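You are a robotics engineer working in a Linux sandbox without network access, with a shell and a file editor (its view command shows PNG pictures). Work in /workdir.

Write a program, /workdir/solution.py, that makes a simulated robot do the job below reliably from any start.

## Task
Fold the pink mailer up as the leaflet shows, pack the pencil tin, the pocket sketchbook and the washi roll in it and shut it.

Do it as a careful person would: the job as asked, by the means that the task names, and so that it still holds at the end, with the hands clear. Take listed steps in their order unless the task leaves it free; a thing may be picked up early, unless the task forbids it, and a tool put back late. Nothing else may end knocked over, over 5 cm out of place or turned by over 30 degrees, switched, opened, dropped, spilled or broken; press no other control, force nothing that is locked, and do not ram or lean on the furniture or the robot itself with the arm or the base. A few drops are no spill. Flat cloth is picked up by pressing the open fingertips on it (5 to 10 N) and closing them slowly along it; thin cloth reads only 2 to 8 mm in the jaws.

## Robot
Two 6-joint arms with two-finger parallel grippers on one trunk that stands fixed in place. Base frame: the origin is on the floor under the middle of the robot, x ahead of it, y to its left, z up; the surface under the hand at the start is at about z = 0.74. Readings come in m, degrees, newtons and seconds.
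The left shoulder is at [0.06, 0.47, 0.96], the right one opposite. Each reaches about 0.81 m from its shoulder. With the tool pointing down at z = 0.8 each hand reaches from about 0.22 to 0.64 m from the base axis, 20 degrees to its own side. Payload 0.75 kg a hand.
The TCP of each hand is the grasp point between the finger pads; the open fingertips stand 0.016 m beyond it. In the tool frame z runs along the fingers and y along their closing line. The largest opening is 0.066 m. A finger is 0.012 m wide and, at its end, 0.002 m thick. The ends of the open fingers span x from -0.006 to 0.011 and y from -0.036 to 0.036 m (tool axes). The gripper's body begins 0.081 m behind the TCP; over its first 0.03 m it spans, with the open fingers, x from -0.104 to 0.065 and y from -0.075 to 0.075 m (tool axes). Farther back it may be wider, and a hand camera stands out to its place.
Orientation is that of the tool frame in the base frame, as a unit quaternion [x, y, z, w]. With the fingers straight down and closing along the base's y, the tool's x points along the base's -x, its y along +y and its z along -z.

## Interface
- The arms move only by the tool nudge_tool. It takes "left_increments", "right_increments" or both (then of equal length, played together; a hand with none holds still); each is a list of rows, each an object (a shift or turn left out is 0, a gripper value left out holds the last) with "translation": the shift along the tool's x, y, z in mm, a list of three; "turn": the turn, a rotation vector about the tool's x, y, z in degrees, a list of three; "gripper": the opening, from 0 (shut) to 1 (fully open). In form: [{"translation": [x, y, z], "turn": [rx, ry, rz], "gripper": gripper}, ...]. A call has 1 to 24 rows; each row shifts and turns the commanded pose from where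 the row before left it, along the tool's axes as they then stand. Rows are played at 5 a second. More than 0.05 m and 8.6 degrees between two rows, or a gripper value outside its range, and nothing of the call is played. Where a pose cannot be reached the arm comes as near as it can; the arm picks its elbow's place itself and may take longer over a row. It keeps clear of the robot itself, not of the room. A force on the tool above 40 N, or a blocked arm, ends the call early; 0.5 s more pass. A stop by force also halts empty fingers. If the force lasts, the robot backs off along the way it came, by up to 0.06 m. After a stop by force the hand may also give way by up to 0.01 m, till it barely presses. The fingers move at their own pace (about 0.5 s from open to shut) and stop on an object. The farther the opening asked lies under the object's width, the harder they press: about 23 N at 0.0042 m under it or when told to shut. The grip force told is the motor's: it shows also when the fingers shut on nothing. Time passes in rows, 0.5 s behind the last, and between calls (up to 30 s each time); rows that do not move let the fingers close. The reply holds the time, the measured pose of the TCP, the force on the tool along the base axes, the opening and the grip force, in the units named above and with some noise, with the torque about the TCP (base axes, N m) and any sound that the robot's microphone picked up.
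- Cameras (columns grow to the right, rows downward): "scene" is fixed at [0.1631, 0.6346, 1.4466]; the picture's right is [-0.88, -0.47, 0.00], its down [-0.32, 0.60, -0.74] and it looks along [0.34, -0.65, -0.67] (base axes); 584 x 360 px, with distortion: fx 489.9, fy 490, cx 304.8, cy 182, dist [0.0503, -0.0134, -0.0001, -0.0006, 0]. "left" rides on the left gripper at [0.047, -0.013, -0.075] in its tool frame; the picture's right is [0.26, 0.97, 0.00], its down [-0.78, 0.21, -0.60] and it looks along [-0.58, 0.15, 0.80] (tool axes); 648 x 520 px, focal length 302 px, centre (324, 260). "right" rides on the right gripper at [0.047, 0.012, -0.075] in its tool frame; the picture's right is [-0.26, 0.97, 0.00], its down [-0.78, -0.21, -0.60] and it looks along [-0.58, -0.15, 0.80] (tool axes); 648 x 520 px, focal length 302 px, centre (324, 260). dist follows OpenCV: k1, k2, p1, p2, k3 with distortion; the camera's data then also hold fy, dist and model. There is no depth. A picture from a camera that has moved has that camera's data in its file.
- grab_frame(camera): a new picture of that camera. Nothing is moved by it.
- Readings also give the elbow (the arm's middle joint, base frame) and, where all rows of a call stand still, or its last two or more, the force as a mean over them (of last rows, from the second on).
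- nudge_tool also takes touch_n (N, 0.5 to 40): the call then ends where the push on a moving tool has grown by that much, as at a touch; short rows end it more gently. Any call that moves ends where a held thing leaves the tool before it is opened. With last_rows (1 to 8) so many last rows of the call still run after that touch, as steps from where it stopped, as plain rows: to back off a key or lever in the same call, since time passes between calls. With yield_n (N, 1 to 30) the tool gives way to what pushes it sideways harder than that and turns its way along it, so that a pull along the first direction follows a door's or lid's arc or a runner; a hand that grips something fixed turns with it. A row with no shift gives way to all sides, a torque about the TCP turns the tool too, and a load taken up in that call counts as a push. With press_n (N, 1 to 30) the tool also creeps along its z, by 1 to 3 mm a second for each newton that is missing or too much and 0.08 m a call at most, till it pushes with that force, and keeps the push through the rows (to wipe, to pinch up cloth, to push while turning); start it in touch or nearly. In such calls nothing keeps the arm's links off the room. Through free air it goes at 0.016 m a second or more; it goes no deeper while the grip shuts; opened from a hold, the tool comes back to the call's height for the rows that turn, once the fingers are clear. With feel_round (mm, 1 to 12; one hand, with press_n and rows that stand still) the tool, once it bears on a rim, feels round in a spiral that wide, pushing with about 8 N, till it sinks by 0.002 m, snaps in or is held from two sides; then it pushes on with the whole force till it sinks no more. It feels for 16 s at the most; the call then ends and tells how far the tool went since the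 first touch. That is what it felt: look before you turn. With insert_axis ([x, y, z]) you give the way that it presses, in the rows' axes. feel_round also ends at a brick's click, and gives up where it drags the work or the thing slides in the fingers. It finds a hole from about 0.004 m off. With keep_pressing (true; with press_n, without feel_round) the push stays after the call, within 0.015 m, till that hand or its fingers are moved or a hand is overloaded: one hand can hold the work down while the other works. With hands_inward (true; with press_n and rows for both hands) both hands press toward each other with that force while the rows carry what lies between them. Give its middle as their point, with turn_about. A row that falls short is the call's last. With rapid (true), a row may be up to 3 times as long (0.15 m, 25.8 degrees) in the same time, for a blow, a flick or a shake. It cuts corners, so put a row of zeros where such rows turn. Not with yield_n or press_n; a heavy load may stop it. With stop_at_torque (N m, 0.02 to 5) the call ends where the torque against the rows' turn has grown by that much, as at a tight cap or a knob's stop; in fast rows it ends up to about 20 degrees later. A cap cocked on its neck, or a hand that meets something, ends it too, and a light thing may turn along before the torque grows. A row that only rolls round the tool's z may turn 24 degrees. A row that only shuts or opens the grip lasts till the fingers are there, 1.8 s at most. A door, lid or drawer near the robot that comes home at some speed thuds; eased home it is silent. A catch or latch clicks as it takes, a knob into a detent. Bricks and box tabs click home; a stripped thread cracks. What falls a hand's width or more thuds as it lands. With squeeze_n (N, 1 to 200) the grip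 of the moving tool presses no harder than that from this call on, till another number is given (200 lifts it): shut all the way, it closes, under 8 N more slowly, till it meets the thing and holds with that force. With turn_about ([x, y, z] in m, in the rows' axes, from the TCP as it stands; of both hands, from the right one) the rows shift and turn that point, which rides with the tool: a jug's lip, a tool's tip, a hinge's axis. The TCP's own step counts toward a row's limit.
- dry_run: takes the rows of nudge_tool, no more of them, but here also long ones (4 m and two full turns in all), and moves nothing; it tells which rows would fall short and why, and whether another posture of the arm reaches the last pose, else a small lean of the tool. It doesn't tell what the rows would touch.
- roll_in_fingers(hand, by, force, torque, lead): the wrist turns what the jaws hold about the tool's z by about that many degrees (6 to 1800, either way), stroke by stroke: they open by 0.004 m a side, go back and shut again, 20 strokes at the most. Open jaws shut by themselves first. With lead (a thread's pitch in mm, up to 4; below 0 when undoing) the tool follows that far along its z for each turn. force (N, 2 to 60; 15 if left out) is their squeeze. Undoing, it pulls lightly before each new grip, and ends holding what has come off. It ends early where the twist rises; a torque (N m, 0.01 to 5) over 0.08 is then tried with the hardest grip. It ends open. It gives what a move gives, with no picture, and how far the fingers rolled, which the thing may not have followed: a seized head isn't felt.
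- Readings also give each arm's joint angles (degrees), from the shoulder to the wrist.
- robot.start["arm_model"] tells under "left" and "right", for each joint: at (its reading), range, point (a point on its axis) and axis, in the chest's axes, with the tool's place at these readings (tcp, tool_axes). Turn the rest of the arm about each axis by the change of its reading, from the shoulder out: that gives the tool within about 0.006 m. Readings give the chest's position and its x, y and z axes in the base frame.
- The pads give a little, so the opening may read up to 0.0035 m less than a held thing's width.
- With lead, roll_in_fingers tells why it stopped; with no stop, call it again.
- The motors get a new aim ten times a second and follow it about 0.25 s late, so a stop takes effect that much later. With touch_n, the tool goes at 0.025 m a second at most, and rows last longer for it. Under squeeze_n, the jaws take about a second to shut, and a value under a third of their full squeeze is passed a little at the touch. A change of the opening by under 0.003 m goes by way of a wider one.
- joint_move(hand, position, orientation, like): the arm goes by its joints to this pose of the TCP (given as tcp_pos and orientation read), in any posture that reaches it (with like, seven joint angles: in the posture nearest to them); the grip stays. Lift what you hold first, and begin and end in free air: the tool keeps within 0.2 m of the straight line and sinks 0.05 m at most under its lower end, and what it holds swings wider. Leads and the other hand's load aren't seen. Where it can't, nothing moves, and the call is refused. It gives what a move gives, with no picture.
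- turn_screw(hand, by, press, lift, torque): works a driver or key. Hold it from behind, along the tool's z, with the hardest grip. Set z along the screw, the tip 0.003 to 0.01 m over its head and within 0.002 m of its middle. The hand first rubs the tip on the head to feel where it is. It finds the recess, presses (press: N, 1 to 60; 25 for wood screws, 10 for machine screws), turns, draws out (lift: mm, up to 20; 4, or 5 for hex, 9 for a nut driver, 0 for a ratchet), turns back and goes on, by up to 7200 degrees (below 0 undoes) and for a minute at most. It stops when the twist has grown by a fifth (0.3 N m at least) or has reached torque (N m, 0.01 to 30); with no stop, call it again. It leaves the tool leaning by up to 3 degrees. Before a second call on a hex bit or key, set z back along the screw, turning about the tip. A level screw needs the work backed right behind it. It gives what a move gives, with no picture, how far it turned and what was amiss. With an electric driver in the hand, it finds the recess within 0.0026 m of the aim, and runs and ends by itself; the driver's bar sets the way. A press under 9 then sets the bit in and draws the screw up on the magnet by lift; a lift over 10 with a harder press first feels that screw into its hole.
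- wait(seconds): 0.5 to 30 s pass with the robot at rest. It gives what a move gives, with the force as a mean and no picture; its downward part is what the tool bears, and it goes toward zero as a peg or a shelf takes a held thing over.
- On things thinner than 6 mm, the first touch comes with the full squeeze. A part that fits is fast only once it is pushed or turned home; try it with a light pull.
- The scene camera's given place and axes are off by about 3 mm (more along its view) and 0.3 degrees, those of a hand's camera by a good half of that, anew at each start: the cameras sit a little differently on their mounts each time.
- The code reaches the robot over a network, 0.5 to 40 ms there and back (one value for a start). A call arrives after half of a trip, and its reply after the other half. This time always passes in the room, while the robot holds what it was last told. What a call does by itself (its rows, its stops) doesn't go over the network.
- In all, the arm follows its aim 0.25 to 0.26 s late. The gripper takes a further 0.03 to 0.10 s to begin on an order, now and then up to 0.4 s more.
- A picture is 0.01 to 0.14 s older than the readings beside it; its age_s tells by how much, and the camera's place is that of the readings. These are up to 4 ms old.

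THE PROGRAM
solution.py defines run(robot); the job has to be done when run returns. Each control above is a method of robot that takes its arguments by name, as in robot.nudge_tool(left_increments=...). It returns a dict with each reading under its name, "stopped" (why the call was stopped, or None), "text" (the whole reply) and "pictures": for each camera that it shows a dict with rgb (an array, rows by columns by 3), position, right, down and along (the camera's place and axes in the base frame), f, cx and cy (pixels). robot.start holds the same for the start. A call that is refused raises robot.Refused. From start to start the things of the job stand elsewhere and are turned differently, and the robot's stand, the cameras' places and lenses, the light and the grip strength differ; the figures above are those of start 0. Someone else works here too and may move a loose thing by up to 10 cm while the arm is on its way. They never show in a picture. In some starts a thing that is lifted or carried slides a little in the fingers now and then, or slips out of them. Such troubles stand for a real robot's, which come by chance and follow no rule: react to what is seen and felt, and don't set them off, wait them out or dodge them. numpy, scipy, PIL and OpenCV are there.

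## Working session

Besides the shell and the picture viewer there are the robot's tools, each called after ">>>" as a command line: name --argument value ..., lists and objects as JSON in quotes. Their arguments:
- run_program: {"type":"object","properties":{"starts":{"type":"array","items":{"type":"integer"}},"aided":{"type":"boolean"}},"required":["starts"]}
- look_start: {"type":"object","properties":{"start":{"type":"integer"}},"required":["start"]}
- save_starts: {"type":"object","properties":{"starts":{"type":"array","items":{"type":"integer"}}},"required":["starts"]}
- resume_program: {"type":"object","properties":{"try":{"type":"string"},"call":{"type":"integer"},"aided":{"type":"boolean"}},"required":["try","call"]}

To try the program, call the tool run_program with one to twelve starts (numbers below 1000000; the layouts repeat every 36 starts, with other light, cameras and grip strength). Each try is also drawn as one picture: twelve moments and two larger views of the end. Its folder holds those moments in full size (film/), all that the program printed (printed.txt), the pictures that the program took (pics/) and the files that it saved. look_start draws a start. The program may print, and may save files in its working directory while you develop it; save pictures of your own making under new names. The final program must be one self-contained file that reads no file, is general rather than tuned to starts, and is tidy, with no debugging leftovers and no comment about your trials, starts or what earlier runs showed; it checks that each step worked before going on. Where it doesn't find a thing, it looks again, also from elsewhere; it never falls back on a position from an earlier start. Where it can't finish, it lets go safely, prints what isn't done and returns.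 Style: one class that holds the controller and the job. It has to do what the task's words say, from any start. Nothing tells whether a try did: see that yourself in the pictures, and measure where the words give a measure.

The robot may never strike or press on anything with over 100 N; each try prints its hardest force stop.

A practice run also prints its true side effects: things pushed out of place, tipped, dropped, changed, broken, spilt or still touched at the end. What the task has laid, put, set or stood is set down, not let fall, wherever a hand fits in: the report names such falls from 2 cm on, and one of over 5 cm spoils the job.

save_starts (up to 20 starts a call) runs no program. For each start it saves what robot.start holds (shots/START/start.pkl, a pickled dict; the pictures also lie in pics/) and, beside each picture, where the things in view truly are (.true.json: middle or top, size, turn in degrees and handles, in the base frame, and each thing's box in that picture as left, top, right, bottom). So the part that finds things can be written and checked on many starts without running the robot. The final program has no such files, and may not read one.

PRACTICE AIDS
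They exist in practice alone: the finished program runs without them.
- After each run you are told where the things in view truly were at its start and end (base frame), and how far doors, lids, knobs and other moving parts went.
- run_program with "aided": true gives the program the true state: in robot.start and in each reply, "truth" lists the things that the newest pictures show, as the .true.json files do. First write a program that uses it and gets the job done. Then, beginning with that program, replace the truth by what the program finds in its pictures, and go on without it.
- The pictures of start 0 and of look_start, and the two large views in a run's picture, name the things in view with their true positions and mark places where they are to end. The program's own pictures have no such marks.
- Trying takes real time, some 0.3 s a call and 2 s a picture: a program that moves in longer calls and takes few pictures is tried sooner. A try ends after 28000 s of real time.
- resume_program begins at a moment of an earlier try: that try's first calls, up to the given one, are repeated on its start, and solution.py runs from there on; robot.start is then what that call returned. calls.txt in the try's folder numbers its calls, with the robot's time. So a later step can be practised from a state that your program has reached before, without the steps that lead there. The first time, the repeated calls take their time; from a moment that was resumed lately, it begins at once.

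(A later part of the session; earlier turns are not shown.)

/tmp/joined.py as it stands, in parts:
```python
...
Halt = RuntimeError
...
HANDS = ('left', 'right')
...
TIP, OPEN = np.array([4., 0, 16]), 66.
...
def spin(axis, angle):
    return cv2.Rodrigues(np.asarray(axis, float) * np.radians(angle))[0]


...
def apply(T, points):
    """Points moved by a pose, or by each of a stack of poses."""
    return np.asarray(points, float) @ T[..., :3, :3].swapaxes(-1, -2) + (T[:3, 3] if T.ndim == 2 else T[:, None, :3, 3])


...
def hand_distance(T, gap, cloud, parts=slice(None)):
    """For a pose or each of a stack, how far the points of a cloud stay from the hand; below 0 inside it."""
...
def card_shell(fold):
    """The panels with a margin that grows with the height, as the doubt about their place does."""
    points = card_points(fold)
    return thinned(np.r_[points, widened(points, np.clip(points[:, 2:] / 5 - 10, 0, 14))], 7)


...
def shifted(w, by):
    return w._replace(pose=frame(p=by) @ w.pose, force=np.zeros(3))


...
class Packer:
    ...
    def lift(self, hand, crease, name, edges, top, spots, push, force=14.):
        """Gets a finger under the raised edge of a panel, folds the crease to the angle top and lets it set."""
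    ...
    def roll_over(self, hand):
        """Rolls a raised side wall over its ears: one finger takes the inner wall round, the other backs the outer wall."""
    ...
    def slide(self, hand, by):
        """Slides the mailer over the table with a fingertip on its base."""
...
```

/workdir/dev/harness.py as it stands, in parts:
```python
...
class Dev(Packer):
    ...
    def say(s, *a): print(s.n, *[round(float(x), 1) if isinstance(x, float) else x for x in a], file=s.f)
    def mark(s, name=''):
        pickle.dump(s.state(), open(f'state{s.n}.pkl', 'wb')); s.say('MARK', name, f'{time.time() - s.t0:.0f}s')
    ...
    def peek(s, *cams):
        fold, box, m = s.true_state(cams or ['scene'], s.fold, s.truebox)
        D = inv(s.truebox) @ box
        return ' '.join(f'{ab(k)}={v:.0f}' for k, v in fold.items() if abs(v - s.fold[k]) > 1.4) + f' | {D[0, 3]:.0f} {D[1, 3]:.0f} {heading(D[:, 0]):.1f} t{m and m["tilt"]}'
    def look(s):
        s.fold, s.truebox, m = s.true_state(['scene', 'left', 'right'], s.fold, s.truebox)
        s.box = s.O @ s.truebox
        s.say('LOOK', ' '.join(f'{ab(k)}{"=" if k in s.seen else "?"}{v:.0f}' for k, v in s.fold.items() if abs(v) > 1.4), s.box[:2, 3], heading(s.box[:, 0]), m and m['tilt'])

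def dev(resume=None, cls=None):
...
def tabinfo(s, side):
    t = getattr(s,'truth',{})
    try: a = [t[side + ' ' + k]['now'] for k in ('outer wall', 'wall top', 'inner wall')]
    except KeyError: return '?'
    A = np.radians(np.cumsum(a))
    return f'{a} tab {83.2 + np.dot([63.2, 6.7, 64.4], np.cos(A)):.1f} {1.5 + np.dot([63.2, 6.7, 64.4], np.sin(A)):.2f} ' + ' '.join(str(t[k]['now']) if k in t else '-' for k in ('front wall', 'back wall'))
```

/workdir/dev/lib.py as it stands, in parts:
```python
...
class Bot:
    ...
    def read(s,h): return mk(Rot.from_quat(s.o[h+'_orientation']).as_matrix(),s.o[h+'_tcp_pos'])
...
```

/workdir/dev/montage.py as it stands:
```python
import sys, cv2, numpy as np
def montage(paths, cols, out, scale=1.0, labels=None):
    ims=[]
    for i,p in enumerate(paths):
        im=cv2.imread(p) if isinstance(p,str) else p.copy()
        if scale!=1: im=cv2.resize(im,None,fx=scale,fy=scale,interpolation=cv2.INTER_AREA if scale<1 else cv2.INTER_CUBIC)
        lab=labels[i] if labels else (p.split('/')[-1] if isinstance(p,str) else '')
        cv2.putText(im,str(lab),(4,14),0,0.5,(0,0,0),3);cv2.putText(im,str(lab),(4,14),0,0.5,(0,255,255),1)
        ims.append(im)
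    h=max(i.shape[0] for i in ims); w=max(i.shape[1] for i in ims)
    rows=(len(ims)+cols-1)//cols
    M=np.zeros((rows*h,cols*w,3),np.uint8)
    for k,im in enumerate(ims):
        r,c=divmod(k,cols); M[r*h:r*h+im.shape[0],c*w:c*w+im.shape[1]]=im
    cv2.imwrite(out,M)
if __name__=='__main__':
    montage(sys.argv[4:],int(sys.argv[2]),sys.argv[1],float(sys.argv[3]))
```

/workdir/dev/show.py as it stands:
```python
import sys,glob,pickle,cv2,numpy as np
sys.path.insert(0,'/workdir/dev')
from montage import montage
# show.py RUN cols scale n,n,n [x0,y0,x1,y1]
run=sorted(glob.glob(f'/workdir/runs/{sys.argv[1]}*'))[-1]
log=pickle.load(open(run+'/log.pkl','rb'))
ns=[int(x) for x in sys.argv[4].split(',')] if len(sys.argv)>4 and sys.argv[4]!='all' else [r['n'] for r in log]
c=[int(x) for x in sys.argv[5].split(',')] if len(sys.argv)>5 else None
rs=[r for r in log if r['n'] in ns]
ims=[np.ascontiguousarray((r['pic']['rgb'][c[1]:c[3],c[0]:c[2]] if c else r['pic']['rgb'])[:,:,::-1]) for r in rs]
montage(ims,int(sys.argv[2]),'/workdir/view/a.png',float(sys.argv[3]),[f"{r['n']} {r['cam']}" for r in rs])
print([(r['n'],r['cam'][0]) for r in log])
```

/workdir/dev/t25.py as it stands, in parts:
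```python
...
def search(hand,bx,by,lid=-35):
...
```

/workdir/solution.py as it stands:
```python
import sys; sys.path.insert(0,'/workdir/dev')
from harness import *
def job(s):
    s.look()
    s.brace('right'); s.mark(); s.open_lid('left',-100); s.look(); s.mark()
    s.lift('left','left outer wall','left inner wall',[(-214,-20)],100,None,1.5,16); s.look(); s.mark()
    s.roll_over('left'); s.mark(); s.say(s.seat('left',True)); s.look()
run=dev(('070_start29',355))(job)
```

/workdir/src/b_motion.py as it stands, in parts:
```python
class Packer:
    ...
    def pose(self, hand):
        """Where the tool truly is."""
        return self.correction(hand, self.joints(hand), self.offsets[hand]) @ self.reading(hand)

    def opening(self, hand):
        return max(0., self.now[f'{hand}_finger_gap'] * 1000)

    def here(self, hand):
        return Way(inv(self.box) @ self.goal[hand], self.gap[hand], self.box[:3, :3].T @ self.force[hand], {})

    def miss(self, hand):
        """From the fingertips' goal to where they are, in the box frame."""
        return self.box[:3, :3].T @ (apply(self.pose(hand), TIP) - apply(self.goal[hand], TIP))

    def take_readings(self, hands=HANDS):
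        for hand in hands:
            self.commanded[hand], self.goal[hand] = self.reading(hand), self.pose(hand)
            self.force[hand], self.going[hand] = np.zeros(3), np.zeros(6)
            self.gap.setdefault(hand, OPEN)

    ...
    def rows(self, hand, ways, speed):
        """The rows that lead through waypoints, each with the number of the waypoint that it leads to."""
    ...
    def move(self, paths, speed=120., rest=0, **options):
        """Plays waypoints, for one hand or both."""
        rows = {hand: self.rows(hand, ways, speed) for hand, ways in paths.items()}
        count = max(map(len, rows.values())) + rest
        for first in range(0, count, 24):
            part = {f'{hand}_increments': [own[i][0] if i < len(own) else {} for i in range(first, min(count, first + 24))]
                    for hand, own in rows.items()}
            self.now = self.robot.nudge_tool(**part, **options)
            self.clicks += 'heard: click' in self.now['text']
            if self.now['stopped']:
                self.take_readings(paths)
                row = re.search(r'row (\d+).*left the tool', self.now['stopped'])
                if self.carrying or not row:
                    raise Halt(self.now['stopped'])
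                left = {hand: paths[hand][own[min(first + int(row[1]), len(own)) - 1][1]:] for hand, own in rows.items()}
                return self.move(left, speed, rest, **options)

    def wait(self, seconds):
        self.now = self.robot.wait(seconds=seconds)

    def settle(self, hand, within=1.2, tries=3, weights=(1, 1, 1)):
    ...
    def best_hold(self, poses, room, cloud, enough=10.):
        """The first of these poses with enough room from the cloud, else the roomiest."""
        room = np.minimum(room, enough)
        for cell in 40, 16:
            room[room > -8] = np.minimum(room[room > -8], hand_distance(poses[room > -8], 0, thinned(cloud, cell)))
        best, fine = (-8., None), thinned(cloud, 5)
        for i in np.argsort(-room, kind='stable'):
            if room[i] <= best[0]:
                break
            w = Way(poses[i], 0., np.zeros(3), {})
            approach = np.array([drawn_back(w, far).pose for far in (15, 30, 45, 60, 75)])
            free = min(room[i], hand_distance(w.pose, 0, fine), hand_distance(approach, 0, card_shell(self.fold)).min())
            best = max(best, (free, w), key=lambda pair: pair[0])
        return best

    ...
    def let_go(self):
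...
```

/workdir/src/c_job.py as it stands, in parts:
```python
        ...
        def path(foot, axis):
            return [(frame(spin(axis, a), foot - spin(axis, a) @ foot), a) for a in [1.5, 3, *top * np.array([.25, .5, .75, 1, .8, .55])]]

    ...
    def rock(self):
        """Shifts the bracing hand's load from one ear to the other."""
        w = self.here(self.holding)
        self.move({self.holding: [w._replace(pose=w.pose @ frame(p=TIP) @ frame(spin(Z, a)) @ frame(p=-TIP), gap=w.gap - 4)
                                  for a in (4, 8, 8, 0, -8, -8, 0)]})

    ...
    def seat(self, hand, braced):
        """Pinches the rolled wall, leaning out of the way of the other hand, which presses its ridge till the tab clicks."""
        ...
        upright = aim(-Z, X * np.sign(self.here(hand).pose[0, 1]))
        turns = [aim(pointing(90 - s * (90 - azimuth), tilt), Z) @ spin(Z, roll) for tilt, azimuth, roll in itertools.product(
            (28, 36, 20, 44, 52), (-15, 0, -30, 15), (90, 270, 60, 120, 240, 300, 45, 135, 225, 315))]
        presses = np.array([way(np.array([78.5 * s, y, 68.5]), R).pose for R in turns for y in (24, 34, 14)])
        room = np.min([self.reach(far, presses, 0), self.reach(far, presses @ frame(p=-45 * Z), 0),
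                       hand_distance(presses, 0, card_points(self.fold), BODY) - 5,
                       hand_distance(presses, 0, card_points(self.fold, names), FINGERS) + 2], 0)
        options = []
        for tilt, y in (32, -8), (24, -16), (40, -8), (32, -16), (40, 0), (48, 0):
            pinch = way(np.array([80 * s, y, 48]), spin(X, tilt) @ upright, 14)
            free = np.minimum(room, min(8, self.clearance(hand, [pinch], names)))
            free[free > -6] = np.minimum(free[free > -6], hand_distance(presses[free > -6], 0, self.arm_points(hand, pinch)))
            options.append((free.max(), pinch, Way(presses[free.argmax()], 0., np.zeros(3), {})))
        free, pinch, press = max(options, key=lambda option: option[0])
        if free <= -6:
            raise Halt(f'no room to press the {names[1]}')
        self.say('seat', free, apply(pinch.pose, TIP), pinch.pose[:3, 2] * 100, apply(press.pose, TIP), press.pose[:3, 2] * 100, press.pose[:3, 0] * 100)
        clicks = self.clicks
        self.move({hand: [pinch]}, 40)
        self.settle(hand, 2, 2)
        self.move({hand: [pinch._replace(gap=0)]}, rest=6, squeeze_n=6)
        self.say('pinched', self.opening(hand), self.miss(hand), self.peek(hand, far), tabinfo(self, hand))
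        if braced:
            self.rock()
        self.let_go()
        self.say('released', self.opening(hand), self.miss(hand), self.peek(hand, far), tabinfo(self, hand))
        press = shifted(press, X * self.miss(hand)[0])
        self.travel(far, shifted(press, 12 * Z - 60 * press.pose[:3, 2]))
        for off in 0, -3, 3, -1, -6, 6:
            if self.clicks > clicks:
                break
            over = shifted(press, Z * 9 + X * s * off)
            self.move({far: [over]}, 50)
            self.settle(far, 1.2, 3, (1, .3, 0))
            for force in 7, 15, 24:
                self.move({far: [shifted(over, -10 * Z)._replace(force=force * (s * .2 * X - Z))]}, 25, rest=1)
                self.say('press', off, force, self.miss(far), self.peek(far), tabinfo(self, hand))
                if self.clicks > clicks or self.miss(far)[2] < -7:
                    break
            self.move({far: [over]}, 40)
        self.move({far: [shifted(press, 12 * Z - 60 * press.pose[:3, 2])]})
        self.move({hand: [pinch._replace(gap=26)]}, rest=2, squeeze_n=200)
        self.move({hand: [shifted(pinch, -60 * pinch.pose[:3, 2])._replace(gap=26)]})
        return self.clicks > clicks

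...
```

```bash
cd /workdir; ./o | grep -v -e travel -e force
```

```text
358 LOOK FW=69 BW=62 L=6 LFE=88 LBE=81 LIW?11 RFE=90 RBE=84 RLW?18 RIW=14 [394.6 -51.8] -88.7 0
358 room right right front ear -6.2
364 braced 21.3 [0.6 1.3 4.1] FW=84 BW=84 RFE=93 RBE=89 | 0 -0 0.1 t0
364 MARK 14s
364 room left lid 10.0
368 lid [ 1.8 -0.4 3. ] FW=84 BW=84 L=-89 RFE=95 | 0 0 -0.0 t0
372 LOOK FW=84 BW=84 L=-48 LFE?88 LBE?81 LIW?11 RFE=95 RBE=91 RLW=18 RIW=12 [394.8 -51.8] -88.8 0
372 MARK 32s
372 room left left inner wall 10.0
372 tool [ 37.5 0. -92.7]
378 pressed [ 2. -3.5 -3.9] [-2. 1.7 3.6] LFE=90 LOW=90 LWT=9 LIW=27 RFE=97 RBE=93 | -0 -0 0.0 t0
382 LOOK FW=84 BW=84 L=-48 LFE=88 LBE?81 LOW?50 LIW=15 RFE=97 RBE=93 RLW=18 RIW=12 [394.8 -51.8] -88.8 0
382 MARK 59s
382 room left left outer wall 10.0
387 rolled 18.1 [4.1 2.1 5.1] LWT=93 LIW=70 | 0 -0 0.2 t0
387 MARK 73s
387 seat 7.0 [-80. -8. 48.] [ 0. 64.3 -76.6] [-78.5 24. 68.5] [-45.3 -12.2 -88.3] [-85.3 -22.9 46.9]
388 NOTE stopped in row 4 (left hand): the held thing left the tool; the commanded pose is now the measured one
388 STOP stopped in row 4 (left hand): the held thing left the tool; the commanded pose is now the measured one
393 pinched 12.0 [-0.5 0.4 1.2] BW=83 LWT=74 LIW=99 RFE=95 RBE=91 ROW=3 | -4 0 0.5 t3 [89.3, 73.7, 99.1] tab 68.7 2.87 83.5 82.8
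398 released 11.9 [1.3 0.4 2.9] FW=88 BW=81 LWT=73 LIW=100 RFE=86 RBE=84 | -3 -0 0.5 t3 [89.4, 73.4, 99.6] tab 68.9 2.84 88.3 81.0
405 press 0 7 [-3. 5.4 33.6] FW=88 BW=81 LWT=73 LIW=100 RFE=86 RBE=84 | -2 -1 0.0 t3 [89.4, 73.4, 99.7] tab 69.1 2.83 88.3 81.0
407 press 0 15 [-2.1 -2.7 17.5] FW=88 BW=81 LWT=73 LIW=100 RFE=86 RBE=84 | -2 -1 0.3 t3 [89.4, 73.4, 99.7] tab 69.1 2.83 88.3 81.0
409 press 0 24 [ 0.9 -6.5 6.3] FW=88 BW=81 LWT=73 LIW=100 RFE=86 RBE=84 | 2 -9 1.1 t9 [89.4, 73.4, 99.7] tab 69.1 2.83 88.1 81.0
416 press -3 7 [-3.7 2.9 32. ] FW=88 BW=81 LWT=73 LIW=100 RFE=86 RBE=84 | 2 -9 0.9 t9 [89.4, 73.4, 99.7] tab 69.1 2.83 88.1 81.0
418 press -3 15 [-3.4 -4.5 18.6] FW=88 BW=81 LWT=73 LIW=100 RFE=86 RBE=84 | 2 -9 0.9 t9 [89.4, 73.4, 99.7] tab 69.1 2.83 88.1 81.0
420 press -3 24 [-0.9 -8.1 5.5] FW=88 BW=81 L=-46 LWT=73 LIW=100 RFE=86 RBE=84 | 3 -10 1.0 t11 [89.4, 73.4, 99.7] tab 69.1 2.83 87.9 81.0
427 press 3 7 [-4.1 3.1 33.5] FW=88 BW=81 L=-46 LWT=73 LIW=100 RFE=86 RBE=84 | 3 -10 0.8 t11 [89.4, 73.4, 99.8] tab 69.2 2.81 87.9 81.0
429 press 3 15 [-3.5 -4.3 17.6] FW=88 BW=81 L=-46 LWT=73 LIW=100 RFE=86 RBE=84 | 3 -10 0.8 t11 [89.4, 73.4, 99.8] tab 69.2 2.81 87.9 81.0
431 press 3 24 [-1. -8.4 8.8] FW=88 BW=81 L=-46 LWT=73 LIW=100 RFE=86 RBE=84 | 3 -11 0.6 t11 [89.4, 73.4, 99.8] tab 69.2 2.81 87.9 81.0
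438 press -1 7 [-1.8 5. 32.5] FW=88 BW=81 L=-46 LWT=73 LIW=100 RFE=86 RBE=84 | 3 -11 0.0 t11 [89.4, 73.3, 99.8] tab 69.1 2.84 87.9 81.0
440 press -1 15 [-1.4 -1.7 17.5] FW=88 BW=81 L=-46 LWT=73 LIW=100 RFE=86 RBE=84 | 3 -11 0.1 t11 [89.4, 73.3, 99.8] tab 69.1 2.84 87.9 81.0
442 press -1 24 [ 1.1 -6.1 6.2] FW=88 BW=81 L=-46 LWT=73 LIW=100 RFE=86 RBE=84 | 3 -12 0.5 t12 [89.4, 73.3, 99.8] tab 69.1 2.84 87.8 81.0
449 press -6 7 [-0.8 6.2 32.6] FW=88 BW=81 L=-46 LWT=73 LIW=100 RFE=86 RBE=84 | 3 -12 0.0 t12 [89.4, 73.3, 99.8] tab 69.1 2.84 87.8 81.0
451 press -6 15 [-0.1 -1.9 16.7] FW=88 BW=81 L=-46 LWT=73 LIW=100 RFE=86 RBE=84 | 3 -12 0.0 t12 [89.4, 73.3, 99.8] tab 69.1 2.84 87.8 81.0
453 press -6 24 [ 1.2 -7.3 4.3] FW=88 BW=81 L=-46 LWT=73 LIW=100 RFE=86 RBE=84 | 4 -13 0.3 t13 [89.4, 73.3, 99.8] tab 69.1 2.84 87.8 81.0
460 press 6 7 [-3. 4.2 33.2] FW=88 BW=81 L=-46 LWT=73 LIW=100 RFE=86 RBE=84 | 4 -13 0.3 t13 [89.4, 73.3, 99.8] tab 69.1 2.84 87.7 81.0
462 press 6 15 [-2.1 -3.4 17.3] FW=88 BW=81 L=-46 LWT=73 LIW=100 RFE=86 RBE=84 | 4 -13 0.3 t13 [89.4, 73.3, 99.8] tab 69.1 2.84 87.7 81.0
464 press 6 24 [-0.8 -6.5 8. ] FW=88 BW=81 L=-46 LWT=73 LIW=100 RFE=86 RBE=84 | 4 -13 0.0 t13 [89.4, 73.3, 99.8] tab 69.1 2.84 87.7 81.0
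468 False
471 LOOK FW=88 BW=81 L=-45 LFE=89 LBE=89 LOW=89 LWT=73 LIW=100 RFE=86 RBE=84 RLW=18 RIW?12 [379.4 -56. ] -88.3 0
471 MARK end 189s
```

```bash
cd /workdir; python dev/show.py 071 3 0.7 386,387,392,393,405,409; grep travel runs/071_start29/out.txt
```

```text
[(356, 's'), (357, 'l'), (358, 'r'), (363, 'r'), (364, 'l'), (367, 'l'), (368, 'r'), (370, 's'), (371, 'l'), (372, 'r'), (378, 'l'), (380, 's'), (381, 'l'), (382, 'r'), (386, 'l'), (387, 'r'), (392, 'l'), (393, 'r'), (397, 'l'), (398, 'r'), (405, 'r'), (407, 'r'), (409, 'r'), (416, 'r'), (418, 'r'), (420, 'r'), (427, 'r'), (429, 'r'), (431, 'r'), (438, 'r'), (440, 'r'), (442, 'r'), (449, 'r'), (451, 'r'), (453, 'r'), (460, 'r'), (462, 'r'), (464, 'r'), (469, 's'), (470, 'l'), (471, 'r')]
358 travel right 17 14 27
364 travel left -14 -14 15
372 travel left 26 14 25
382 travel left 14 12 9
398 travel right 12 11 7
```

View /workdir/view/a.png

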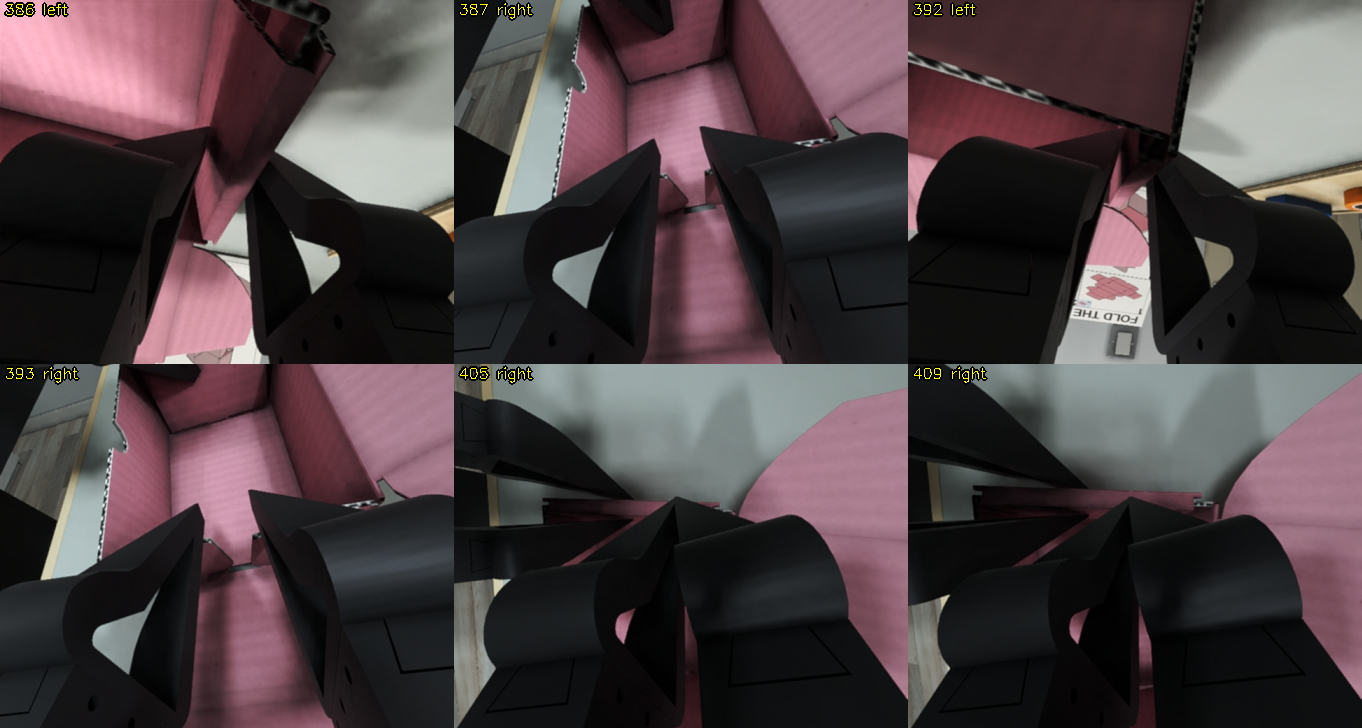

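View /workdir/runs/071_start29/film.png

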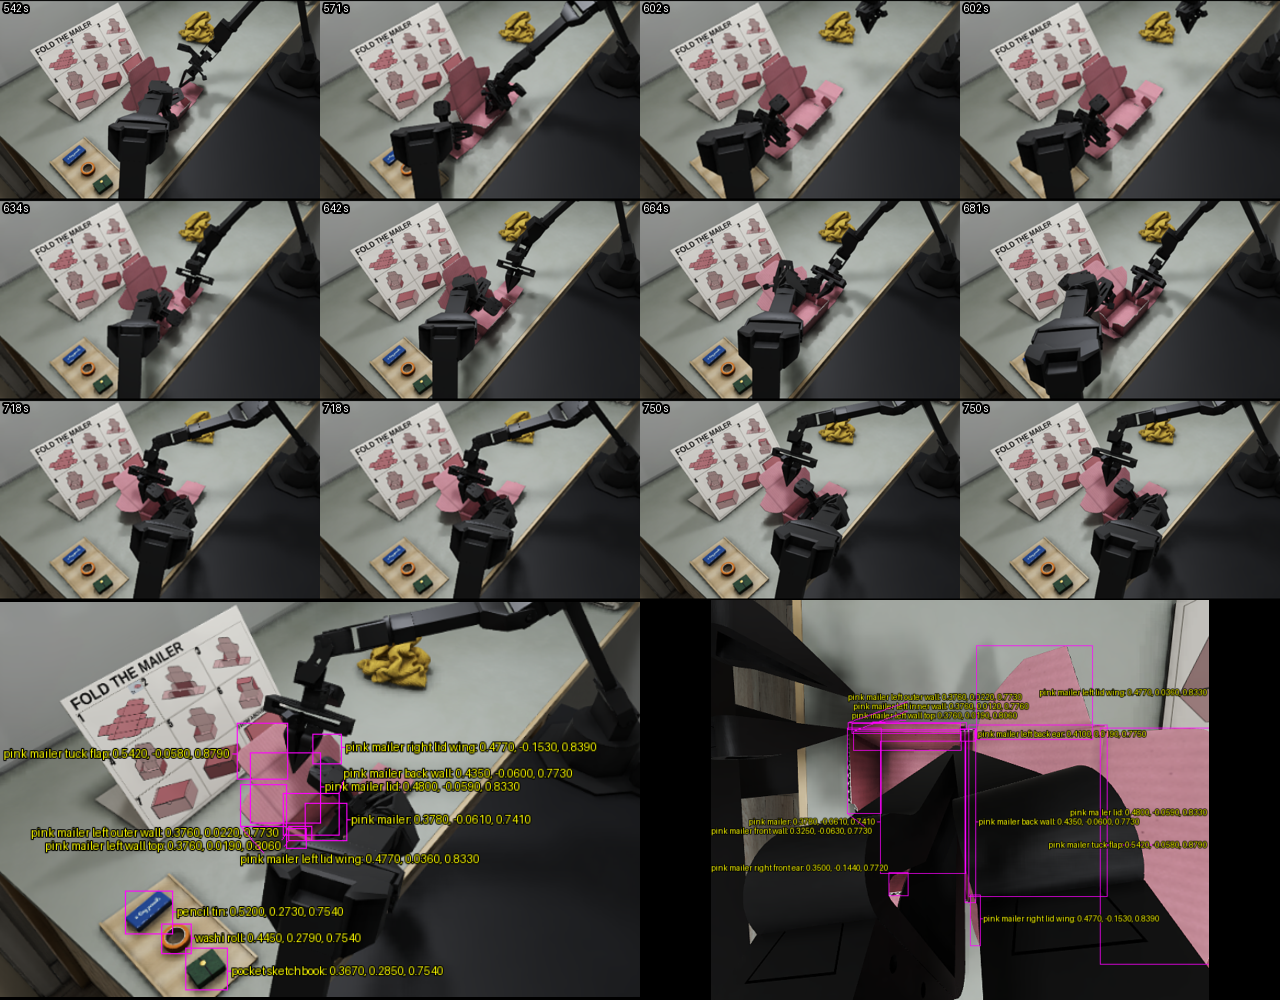

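```bash
cd /workdir; cat runs/064_start29/solution.py; grep -v -e travel -e force -e tool runs/064_start29/out.txt | cut -c1-200;  cat runs/059_start29/solution.py; grep -v -e travel -e force -e tool runs/059_start29/out.txt | cut -c1-200; sed -n '386,392p' runs/071_start29/calls.txt | cut -c1-250
```

```text
import sys; sys.path.insert(0,'/workdir/dev')
from harness import *
def job(s):
    hand='right'
    def tell(t,h='left'):
        p=s.peek(hand); T=inv(s.box)@s.pose(h)
        s.say(t,round(s.opening(hand),1),apply(T,TIP+[5.5,0,0]).round(1),np.array(s.now[h+'_force']).round(),tabinfo(s,'right'),p.split('|')[1])
    w=s.here(hand); h=s.here('left'); c=apply(h.pose,TIP+[5.5,0,0])
    s.move({hand:[w._replace(gap=0)]},30,rest=10,squeeze_n=4); tell('shut')
    for x in (82,79.5,77,74.5):
        up=shifted(h,np.array([x,c[1],74])-c)
        s.move({'left':[up]},30); s.settle('left',1,3,(1,1,0))
        for f in (10,22):
            s.move({'left':[shifted(up,-Z*8)._replace(force=-Z*f)]},20,rest=2); tell((x,f))
        s.move({'left':[up]},30)
run=dev(('062_start29',417))(job)
419 shut 9.1 [86.8 17.9 70.4] [ 6. -7. -2.] [89.9, 69.4, 110.7] tab 77.0 2.67 81.3 81.5  1 1 -0.0 t0
422 (82, 10) 9.2 [82.3 18.1 65.6] [-2.  4. 16.] [90.0, 70.4, 109.6] tab 76.9 2.55 81.3 81.2  1 1 -0.0 t0
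424 (82, 22) 9.2 [82.3 18.2 65.1] [ 1.  0. 28.] [90.3, 71.1, 109.0] tab 77.0 2.44 81.4 81.2  1 1 -0.0 t0
431 (79.5, 10) 9.2 [82.3 17.4 65.9] [ 0.  1. 15.] [90.2, 71.2, 108.9] tab 77.0 2.44 81.4 81.4  0 1 -0.0 t0
433 (79.5, 22) 9.2 [82.2 17.8 65.5] [-6.  6. 27.] [90.3, 71.7, 108.4] tab 76.9 2.37 81.5 81.4  1 1 -0.0 t0
438 (77, 10) 9.2 [77.6 19.8 65.2] [-4.  4. 17.] [90.2, 73.0, 107.2] tab 77.0 2.24 81.6 81.5  0 1 -0.0 t1
440 (77, 22) 9.5 [77.5 20.  64.3] [-0. -0. 27.] [90.1, 76.8, 103.5] tab 77.0 1.82 81.7 81.6  1 1 -0.2 t1
446 NOTE heard: click
447 (74.5, 10) 9.5 [72.2 22.  55.6] [-1.  3. 11.] [89.6, 79.9, 100.5] tab 77.1 1.52 81.9 81.9  1 2 -0.4 t2
449 (74.5, 22) 9.3 [60.5 14.4 19.8] [ 2. -0.  5.] [89.6, 79.9, 100.5] tab 77.1 1.52 81.9 81.8  2 3 -0.9 t0
450 MARK end 58s
import sys; sys.path.insert(0,'/workdir/dev')
from harness import *
class D(Dev):
    def roll(s,hand,ways):
        def tell(t): s.say(t,round(s.opening(hand)),s.miss(hand).round(),s.miss(s.holding).round(),np.array(s.now[hand+'_force']).round(),s.peek(hand,OTHER[hand]))
        for i in range(0,len(ways),2):
            s.move({hand:ways[max(0,i-1):i+1]},50); tell([round(v) for v in list(ways[i].fold.values())[:3]])
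        s.move({hand:[ways[-1]._replace(gap=0)]},rest=4); tell('pinch'); s.mark()
def job(s):
    s.fold['right outer wall']=50.
    s.brace('left'); s.mark(); s.open_lid('right',-60); s.look(); s.mark(); s.roll_over('right'); s.look(); s.mark()
run=dev(('049_start29',308),D)(job)
308 brace 9.9 [np.float64(65.25146698667865), np.float64(46.93266418572943), np.float64(30.010593490002535), 18] [-0.5 -0.  -0.9]
314 63.1 [-0.6  3.9 -1.4] FW=78 BW=67 | 0 0 0.0 t0
317 46.0 [ 0.1  2.9 -0.6] FW=78 BW=77 LBE=68 | 0 0 0.0 t0
320 28.7 [1.4 2.4 0.9] FW=79 BW=88 LFE=79 LBE=68 | 1 1 -0.3 t0
323 16.3 [-0.4  2.5 -3.4] FW=84 BW=93 LBE=68 | 1 1 -0.3 t1
323 MARK  20s
330 lid [-0.9  0.4 -0.4] FW=84 L=-62 LOW=2 RFE=78 RBE=87 | 1 2 -0.1 t2
334 LOOK FW=84 BW=92 L=-35 LFE=76 LBE=66 LOW=2 LIW=11 RFE=74 RBE=87 RLW=18 ROW=50 RIW=16 [396.5 -53.6] -88.8 2
334 MARK  64s
342 [50, 1, 16] 10 [-5. -2.  1.] [-3.  3. -4.] [-4. -1.  2.] LBE=64 RFE=81 | -0 0 -0.0 t2
345 [77, 7, 20] 10 [-2. -1.  1.] [-3.  3. -4.] [ 0. -1. -3.] LBE=64 RFE=88 RBE=89 ROW=79 | -0 0 -0.0 t2
348 [90, 30, 25] 20 [ 5.  1. -1.] [-3.  3. -4.] [ 2. -6.  4.] LFE=73 LBE=63 RFE=90 RBE=90 RLW=14 ROW=90 RWT=25 RIW=23 | -0 1 1.0 t1
351 [90, 80, 30] 24 [8. 2. 6.] [-4.  3. -4.] [-15. -14.  27.] LFE=72 LBE=61 LOW=0 RFE=90 RBE=90 RLW=13 ROW=90 RWT=64 | -0 1 1.0 t0
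354 [90, 87, 32] 43 [ 2.  3. -1.] [-6.  8. -4.] [-0.  0.  2.] LFE=74 LOW=0 RFE=90 RBE=90 RLW=13 ROW=90 RWT=78 RIW=51 | -6 11 3.9 t0
357 [90, 90, 46] 44 [ 4.  1. -2.] [-6.  8. -4.] [-3. -1.  2.] LFE=74 LOW=0 RFE=90 RBE=90 ROW=90 RWT=80 RIW=66 | -6 11 3.9 t0
360 [90, 90, 70] 27 [ 2.  2. -0.] [-6.  8. -4.] [-2. -1.  3.] LFE=74 LOW=1 RFE=89 RBE=90 ROW=90 RWT=81 RIW=86 | -6 11 3.9 t0
363 [90, 90, 90] 15 [-5.  2.  3.] [-6.  7. -4.] [ -8. -14.  13.] LFE=72 LBE=64 LOW=1 RFE=90 RBE=90 ROW=90 RWT=68 RIW=113 | -5 11 3.9 t0
366 pinch 9 [-2.  3.  2.] [-6.  8. -4.] [-4. -2.  7.] LFE=71 LBE=62 LOW=1 RFE=90 RBE=90 ROW=90 RWT=68 RIW=112 | -4 11 4.1 t0
366 MARK  117s
373 LOOK FW=85 BW=92 L=-35 LFE=70 LBE=57 LIW=11 RFE=82 RBE=76 RLW=13 ROW=51 RWT=44 RIW=62 [406.2 -52.6] -85.6 0
373 MARK  127s
373 MARK end 127s
386 689.9 s grab_frame
387 689.9 s grab_frame
388 691.6 s nudge_tool
389 692.4 s nudge_tool
390 693.1 s nudge_tool
391 695.4 s nudge_tool
392 695.4 s grab_frame
```

```bash
cd /workdir; python - <<'E'
import re
p='src/b_motion.py'; t=open(p).read()
old=t[t.index("            if self.now['stopped']:"):t.index("    def wait(")]
new='''            if self.now['stopped']:
                left = {hand: [self.here(hand)] for hand in HANDS}
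                self.take_readings()
                row = re.search(r'row (\\d+).*left the tool', self.now['stopped'])
                if self.carrying or not row:
                    raise Halt(self.now['stopped'])
                for hand, own in rows.items():
                    left[hand] = paths[hand][own[min(first + int(row[1]), len(own)) - 1][1]:]
                return self.move(left, speed, rest, **options)

'''
t=t.replace(old,new).replace("""    def take_readings(self, hands=HANDS):
        for hand in hands:""","""    def take_readings(self):
        for hand in HANDS:""")
open(p,'w').write(t)
p='src/c_job.py'; t=open(p).read()
t=t.replace("spin(X, tilt) @ upright, 14)","spin(X, tilt) @ upright, 20)")
t=t.replace("""        if braced:
            self.rock()
        self.let_go()
""","""        if braced:
            self.rock()
        self.move({hand: [pinch._replace(gap=0)]}, rest=4, squeeze_n=22)
        self.say('pinched', self.opening(hand), self.miss(hand), self.peek(hand, far), tabinfo(self, hand))
        self.let_go()
        self.move({hand: [pinch._replace(gap=0)]}, rest=2, squeeze_n=4)
""")
t=t.replace("""        self.move({far: [shifted(press, 12 * Z - 60 * press.pose[:3, 2])]})
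        self.move({hand: [pinch._replace(gap=26)]}""","""        self.move({far: [shifted(press, 12 * Z - 60 * press.pose[:3, 2])]})
        self.mark()
        self.move({hand: [pinch._replace(gap=26)]}""")
t=t.replace("for off in 0, -3, 3, -1, -6, 6:","for off in 0, -3, 3:")
open(p,'w').write(t)
E
cat > solution.py <<'E'
import sys; sys.path.insert(0,'/workdir/dev')
from harness import *
def job(s):
    s.say(s.seat('left',True)); s.look()
run=dev(('071_start29',387))(job)
E
```

```text
(no output)
```

>>> resume_program --try "071_start29" --call 387 --aided true

```text
start 29: the program ran to its end; ended at 730 s after 50 calls; force stops 0; side effects: none; picture: runs/072_start29/film.png
truly, at the start (base frame, m): pink mailer middle [0.366, -0.065, 0.741], turned -102.0 degrees; pencil tin middle [0.52, 0.273, 0.754], turned -90.0 degrees; pink mailer inside top [0.37, -0.066, 0.743], turned -102.0 degrees; pocket sketchbook middle [0.367, 0.285, 0.754], turned -11.0 degrees; washi roll middle [0.445, 0.279, 0.754], turned -95.0 degrees; pink mailer front wall middle [0.286, -0.048, 0.741], turned to 0.0 degrees (shut 90.0, open 0.0); pink mailer back wall middle [0.448, -0.083, 0.741], turned to -0.0 degrees (shut 90.0, open 0.0); pink mailer right outer wall middle [0.342, -0.178, 0.741], turned to -0.0 degrees (shut 90.0, open 0.0); pink mailer right front ear middle [0.265, -0.148, 0.741], turned to -0.0 degrees (shut 90.0, open 0.0); order board middle [0.445, 0.279, 0.745], turned -95.0 degrees; pink mailer left front ear middle [0.308, 0.052, 0.741], turned to -0.0 degrees (shut 90.0, open 0.0); pink mailer left outer wall middle [0.39, 0.047, 0.741], turned to -0.0 degrees (shut 90.0, open 0.0); pink mailer right back ear middle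 [0.425, -0.182, 0.741], turned to 0.0 degrees (shut 90.0, open 0.0); pink mailer right wall top middle [0.335, -0.212, 0.741], turned to -0.0 degrees (shut 90.0, open 0.0); pink mailer left back ear middle [0.468, 0.018, 0.741], turned to 0.0 degrees (shut 90.0, open 0.0); pink mailer left wall top middle [0.398, 0.081, 0.741], turned to -0.0 degrees (shut 90.0, open 0.0)
truly, at the end (base frame, m): pink mailer middle [0.396, -0.053, 0.741], turned -88.0 degrees; pencil tin middle [0.52, 0.273, 0.754], turned -90.0 degrees; pocket sketchbook middle [0.367, 0.285, 0.754], turned -11.0 degrees; washi roll middle [0.445, 0.279, 0.754], turned -95.0 degrees; pink mailer left wall top middle [0.394, 0.028, 0.805], turned to 75.5 degrees (shut 90.0, open 0.0); pink mailer left front ear middle [0.362, 0.026, 0.773], turned to 89.3 degrees (shut 90.0, open 0.0); pink mailer left inner wall middle [0.394, 0.019, 0.776], turned to 95.8 degrees (shut 90.0, open 0.0); pink mailer lid middle [0.498, -0.05, 0.833], turned to -45.6 degrees (shut 90.0, open 0.0); pink mailer left outer wall middle [0.394, 0.031, 0.773], turned to 89.2 degrees (shut 90.0, open 0.0); pink mailer left lid wing middle [0.495, 0.045, 0.833], turned to 0.0 degrees (shut 90.0, open 0.0); pink mailer front wall middle [0.342, -0.055, 0.773], turned to 85.0 degrees (shut 90.0, open 0.0); pink mailer left back ear middle [0.428, 0.028, 0.775], turned to 89.3 degrees (shut 90.0, open 0.0); pink mailer back wall middle [0.452, -0.052, 0.773], turned to 81.2 degrees (shut 90.0, open 0.0); pink mailer tuck flap middle [0.561, -0.049, 0.878], turned to 0.2 degrees (shut 90.0, open 0.0); pink mailer right lid wing middle [0.496, -0.145, 0.839], turned to 17.8 degrees (shut 90.0, open 0.0); pink mailer right back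 ear middle [0.432, -0.134, 0.775], turned to 84.4 degrees (shut 90.0, open 0.0)
truly, parts that move: pink mailer front wall turns from 90 (shut) to 0 (open) degrees: 0 at the start, 0 to 87.1 on the way, 85 at the end; pink mailer back wall turns from 90 (shut) to 0 (open) degrees: -0 at the start, -0 to 86.6 on the way, 81.2 at the end; pink mailer right outer wall turns from 90 (shut) to 0 (open) degrees: -0 at the start, -0 to 1 on the way, 1 at the end; pink mailer right front ear turns from 90 (shut) to 0 (open) degrees: -0 at the start, -0 to 97.6 on the way, 90.1 at the end; pink mailer left front ear turns from 90 (shut) to 0 (open) degrees: -0 at the start, -0 to 90 on the way, 89.3 at the end; pink mailer left outer wall turns from 90 (shut) to 0 (open) degrees: -0 at the start, -0 to 90.4 on the way, 89.2 at the end; pink mailer right back ear turns from 90 (shut) to 0 (open) degrees: 0 at the start, 0 to 93.7 on the way, 84.4 at the end; pink mailer right wall top turns from 90 (shut) to 0 (open) degrees: -0 at the start, -1.7 to -0 on the way, -1.7 at the end
```

```bash
cd /workdir; ./o | grep -v -e travel -e force
```

```text
387 seat 7.0 [-80. -8. 48.] [ 0. 64.3 -76.6] [-78.5 24. 68.5] [-45.3 -12.2 -88.3] [-85.3 -22.9 46.9]
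393 pinched 14.6 [ 1.8 -2.9 1.2] LWT=86 LIW=80 | -1 -2 1.6 t0 [89.0, 85.8, 80.4] tab 61.2 3.03 84.6 84.3
397 pinched 12.5 [ 1.6 -2.5 2. ] FW=87 LWT=78 LIW=91 RBE=90 | -1 -2 1.5 t0 [89.5, 78.2, 91.0] tab 64.6 2.97 87.1 -
402 released 11.9 [-1.8 4. 4.3] BW=81 LWT=76 LIW=96 RFE=90 RBE=84 | -4 4 1.0 t1 [89.2, 75.6, 95.9] tab 67.2 2.90 85.0 81.2
407 press 0 7 [-0.2 0.2 0.7] BW=81 L=-46 LWT=76 LIW=96 RFE=90 RBE=84 | -3 2 1.6 t3 [89.2, 75.6, 95.9] tab 67.2 2.90 85.0 81.2
409 press 0 15 [-0.7 -1.2 0.1] BW=81 L=-46 LWT=76 LIW=96 RFE=90 RBE=84 | -4 2 1.5 t2 [89.2, 75.7, 95.9] tab 67.3 2.87 85.0 81.2
411 press 0 24 [-1. -2.9 -0.6] BW=81 L=-46 LWT=76 LIW=96 RFE=90 RBE=84 | -4 2 1.5 t1 [89.2, 75.7, 95.8] tab 67.2 2.89 85.0 81.2
418 press -3 7 [-0.1 0.5 -2.6] BW=81 L=-46 LWT=76 LIW=96 RFE=90 RBE=84 | -4 2 0.6 t1 [89.2, 75.6, 95.9] tab 67.2 2.90 85.0 81.2
420 press -3 15 [-0.3 -0.2 -2.8] BW=81 L=-46 LWT=76 LIW=96 RFE=90 RBE=84 | -4 2 0.6 t1 [89.2, 75.7, 95.8] tab 67.2 2.89 85.0 81.2
422 press -3 24 [-0.1 -0.5 -3.1] BW=81 L=-46 LWT=76 LIW=96 RFE=90 RBE=84 | -4 2 0.6 t0 [89.2, 75.7, 95.8] tab 67.2 2.89 85.0 81.2
426 press 3 7 [-2.4 1.7 2. ] BW=81 L=-46 LWT=76 LIW=96 RBE=84 | -4 3 1.0 t1 [89.2, 75.7, 95.8] tab 67.2 2.89 85.0 81.2
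428 press 3 15 [-2.1 1. 1.4] BW=81 L=-46 LWT=76 LIW=96 RBE=84 | -4 2 0.7 t1 [89.2, 75.7, 95.8] tab 67.2 2.89 85.0 81.2
430 press 3 24 [-2. 1.3 1.4] BW=81 L=-46 LWT=76 LIW=96 RBE=84 | -4 2 0.7 t1 [89.2, 75.7, 95.8] tab 67.2 2.89 85.0 81.2
432 MARK 77s
434 False
437 LOOK FW=85 BW=81 L=-46 LFE=89 LBE=89 LOW=89 LWT=76 LIW=96 RFE?97 RBE=84 RLW=18 RIW?12 [397.5 -47.9] -88.1 0
437 MARK end 81s
```

```bash
cd /workdir; python - <<'E'
p='src/c_job.py'; t=open(p).read()
t=t.replace("for tilt, y in (32, -8), (24, -16), (40, -8), (32, -16), (40, 0), (48, 0):","for tilt, y in itertools.product((32, 24, 40, 46), (0, -8, 8, 16)):")
t=t.replace("np.array([80 * s, y, 48])","np.array([80 * s, y, 35])")
open(p,'w').write(t)
E
```

```text
(no output)
```

>>> resume_program --try "071_start29" --call 387 --aided true

```text
start 29: the program ran to its end; ended at 723 s after 31 calls; force stops 0; side effects: none; picture: runs/073_start29/film.png
truly, at the start (base frame, m): pink mailer middle [0.366, -0.065, 0.741], turned -102.0 degrees; pencil tin middle [0.52, 0.273, 0.754], turned -90.0 degrees; pink mailer inside top [0.37, -0.066, 0.743], turned -102.0 degrees; pocket sketchbook middle [0.367, 0.285, 0.754], turned -11.0 degrees; washi roll middle [0.445, 0.279, 0.754], turned -95.0 degrees; pink mailer front wall middle [0.286, -0.048, 0.741], turned to 0.0 degrees (shut 90.0, open 0.0); pink mailer back wall middle [0.448, -0.083, 0.741], turned to -0.0 degrees (shut 90.0, open 0.0); pink mailer right outer wall middle [0.342, -0.178, 0.741], turned to -0.0 degrees (shut 90.0, open 0.0); pink mailer right front ear middle [0.265, -0.148, 0.741], turned to -0.0 degrees (shut 90.0, open 0.0); order board middle [0.445, 0.279, 0.745], turned -95.0 degrees; pink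 mailer left front ear middle [0.308, 0.052, 0.741], turned to -0.0 degrees (shut 90.0, open 0.0); pink mailer left outer wall middle [0.39, 0.047, 0.741], turned to -0.0 degrees (shut 90.0, open 0.0); pink mailer right back ear middle [0.425, -0.182, 0.741], turned to 0.0 degrees (shut 90.0, open 0.0); pink mailer right wall top middle [0.335, -0.212, 0.741], turned to -0.0 degrees (shut 90.0, open 0.0); pink mailer left back ear middle [0.468, 0.018, 0.741], turned to 0.0 degrees (shut 90.0, open 0.0); pink mailer left wall top middle [0.398, 0.081, 0.741], turned to -0.0 degrees (shut 90.0, open 0.0)
truly, at the end (base frame, m): pink mailer middle [0.387, -0.053, 0.741], turned -89.0 degrees; pencil tin middle [0.52, 0.273, 0.754], turned -90.0 degrees; pink mailer inside top [0.391, -0.053, 0.743], turned -89.0 degrees; pocket sketchbook middle [0.367, 0.285, 0.754], turned -11.0 degrees; washi roll middle [0.445, 0.279, 0.754], turned -95.0 degrees; pink mailer left wall top middle [0.385, 0.027, 0.805], turned to 84.2 degrees (shut 90.0, open 0.0); pink mailer left front ear middle [0.354, 0.027, 0.773], turned to 89.4 degrees (shut 90.0, open 0.0); pink mailer left inner wall middle [0.385, 0.024, 0.775], turned to 95.1 degrees (shut 90.0, open 0.0); pink mailer left outer wall middle [0.385, 0.031, 0.773], turned to 89.5 degrees (shut 90.0, open 0.0); pink mailer lid middle [0.487, -0.051, 0.834], turned to -45.8 degrees (shut 90.0, open 0.0); pink mailer left back ear middle [0.418, 0.028, 0.774], turned to 89.5 degrees (shut 90.0, open 0.0); pink mailer left lid wing middle [0.485, 0.044, 0.834], turned to 0.0 degrees (shut 90.0, open 0.0); pink mailer front wall middle [0.333, -0.054, 0.773], turned to 86.2 degrees (shut 90.0, open 0.0); pink mailer back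 wall middle [0.442, -0.052, 0.773], turned to 82.4 degrees (shut 90.0, open 0.0); pink mailer tuck flap middle [0.549, -0.05, 0.88], turned to 0.2 degrees (shut 90.0, open 0.0); pink mailer right lid wing middle [0.484, -0.145, 0.839], turned to 17.9 degrees (shut 90.0, open 0.0)
truly, parts that move: pink mailer front wall turns from 90 (shut) to 0 (open) degrees: 0 at the start, 0 to 88.2 on the way, 86.2 at the end; pink mailer back wall turns from 90 (shut) to 0 (open) degrees: -0 at the start, -0 to 85.4 on the way, 82.4 at the end; pink mailer right outer wall turns from 90 (shut) to 0 (open) degrees: -0 at the start, -0 to 1.6 on the way, 0.6 at the end; pink mailer right front ear turns from 90 (shut) to 0 (open) degrees: -0 at the start, -0 to 97.6 on the way, 88.1 at the end; pink mailer left front ear turns from 90 (shut) to 0 (open) degrees: -0 at the start, -0 to 89.5 on the way, 89.4 at the end; pink mailer left outer wall turns from 90 (shut) to 0 (open) degrees: -0 at the start, -0 to 90 on the way, 89.5 at the end; pink mailer right back ear turns from 90 (shut) to 0 (open) degrees: 0 at the start, 0 to 93.7 on the way, 82.1 at the end; pink mailer right wall top turns from 90 (shut) to 0 (open) degrees: -0 at the start, -1.4 to -0 on the way, -1.2 at the end
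```

```bash
cd /workdir; ./o | grep -v -e travel -e force
```

```text
387 seat 5.8 [-80. -8. 35.] [ 0. 53. -84.8] [-78.5 14. 68.5] [-67.1 -18. -71.9] [ 30.8 81.5 -49.1]
392 pinched 18.1 [ 1.1 -1.2 0. ] LWT=84 LIW=82 RFE=94 RBE=89 | -4 -3 2.0 t1 [89.0, 84.5, 82.3] tab 61.8 3.02 84.9 84.3
396 pinched 8.6 [-3. -1.4 -0.5] FW=88 LWT=70 LIW=110 RFE=90 RBE=84 | -4 -3 2.1 t0 [90.0, 70.4, 109.6] tab 76.9 2.55 87.9 -
401 released 9.2 [-2.5 -1. 0.2] FW=86 LWT=71 LIW=110 RFE=88 RBE=82 | -3 -5 0.4 t1 [89.9, 70.6, 109.5] tab 77.0 2.54 86.2 83.7
407 press 0 7 [-1. 3.2 2.6] FW=86 BW=81 L=-46 LWT=74 LIW=106 RFE=88 | -3 -6 1.0 t4 [89.9, 74.3, 105.9] tab 77.0 2.12 86.2 81.4
409 press 0 15 [-1.4 2.7 1.6] FW=86 BW=82 L=-46 LWT=79 LIW=101 RFE=88 | -3 -6 0.6 t3 [89.8, 78.9, 101.4] tab 77.0 1.61 86.2 81.7
410 NOTE heard: click
411 press 0 24 [-2.1 0.2 0.1] FW=86 BW=82 L=-46 LWT=84 LIW=97 RFE=88 | -4 -7 0.5 t2 [89.6, 83.6, 96.8] tab 77.0 1.09 86.2 82.1
413 MARK 62s
415 True
418 LOOK FW=86 BW=82 L=-46 LFE=89 LBE=90 LOW=90 LWT=84 LIW=95 RFE?97 RBE=82 RLW=18 RIW?12 [387.8 -47.6] -88.6 0
418 MARK end 68s
```

```bash
cd /workdir; python - <<'E'
p='src/b_motion.py'; t=open(p).read()
t=t.replace("""        room = np.minimum(room, enough)
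        for cell in 40, 16:""","""        room, level = np.minimum(room, enough), apply(poses, TIP[None])[:, 0, 2].min(initial=99) + 8
        cloud, shell = [points[points[:, 2] > level] for points in (cloud, card_shell(self.fold))]
        for cell in 40, 16:""")
t=t.replace("hand_distance(approach, 0, card_shell(self.fold)).min())","hand_distance(approach, 0, shell).min())")
open(p,'w').write(t)
E
cat > solution.py <<'E'
import sys; sys.path.insert(0,'/workdir/dev')
from harness import *
def job(s):
    s.slide('left',(0,45)); s.look(); s.mark()
    s.lift('right','right outer wall','right inner wall',[(214,-20)],100,[(-81,0,66)],1.5,16); s.look(); s.mark()
    s.roll_over('right'); s.mark(); s.say(s.seat('right',False)); s.look()
run=dev(('073_start29',418))(job)
E
```

```text
(no output)
```

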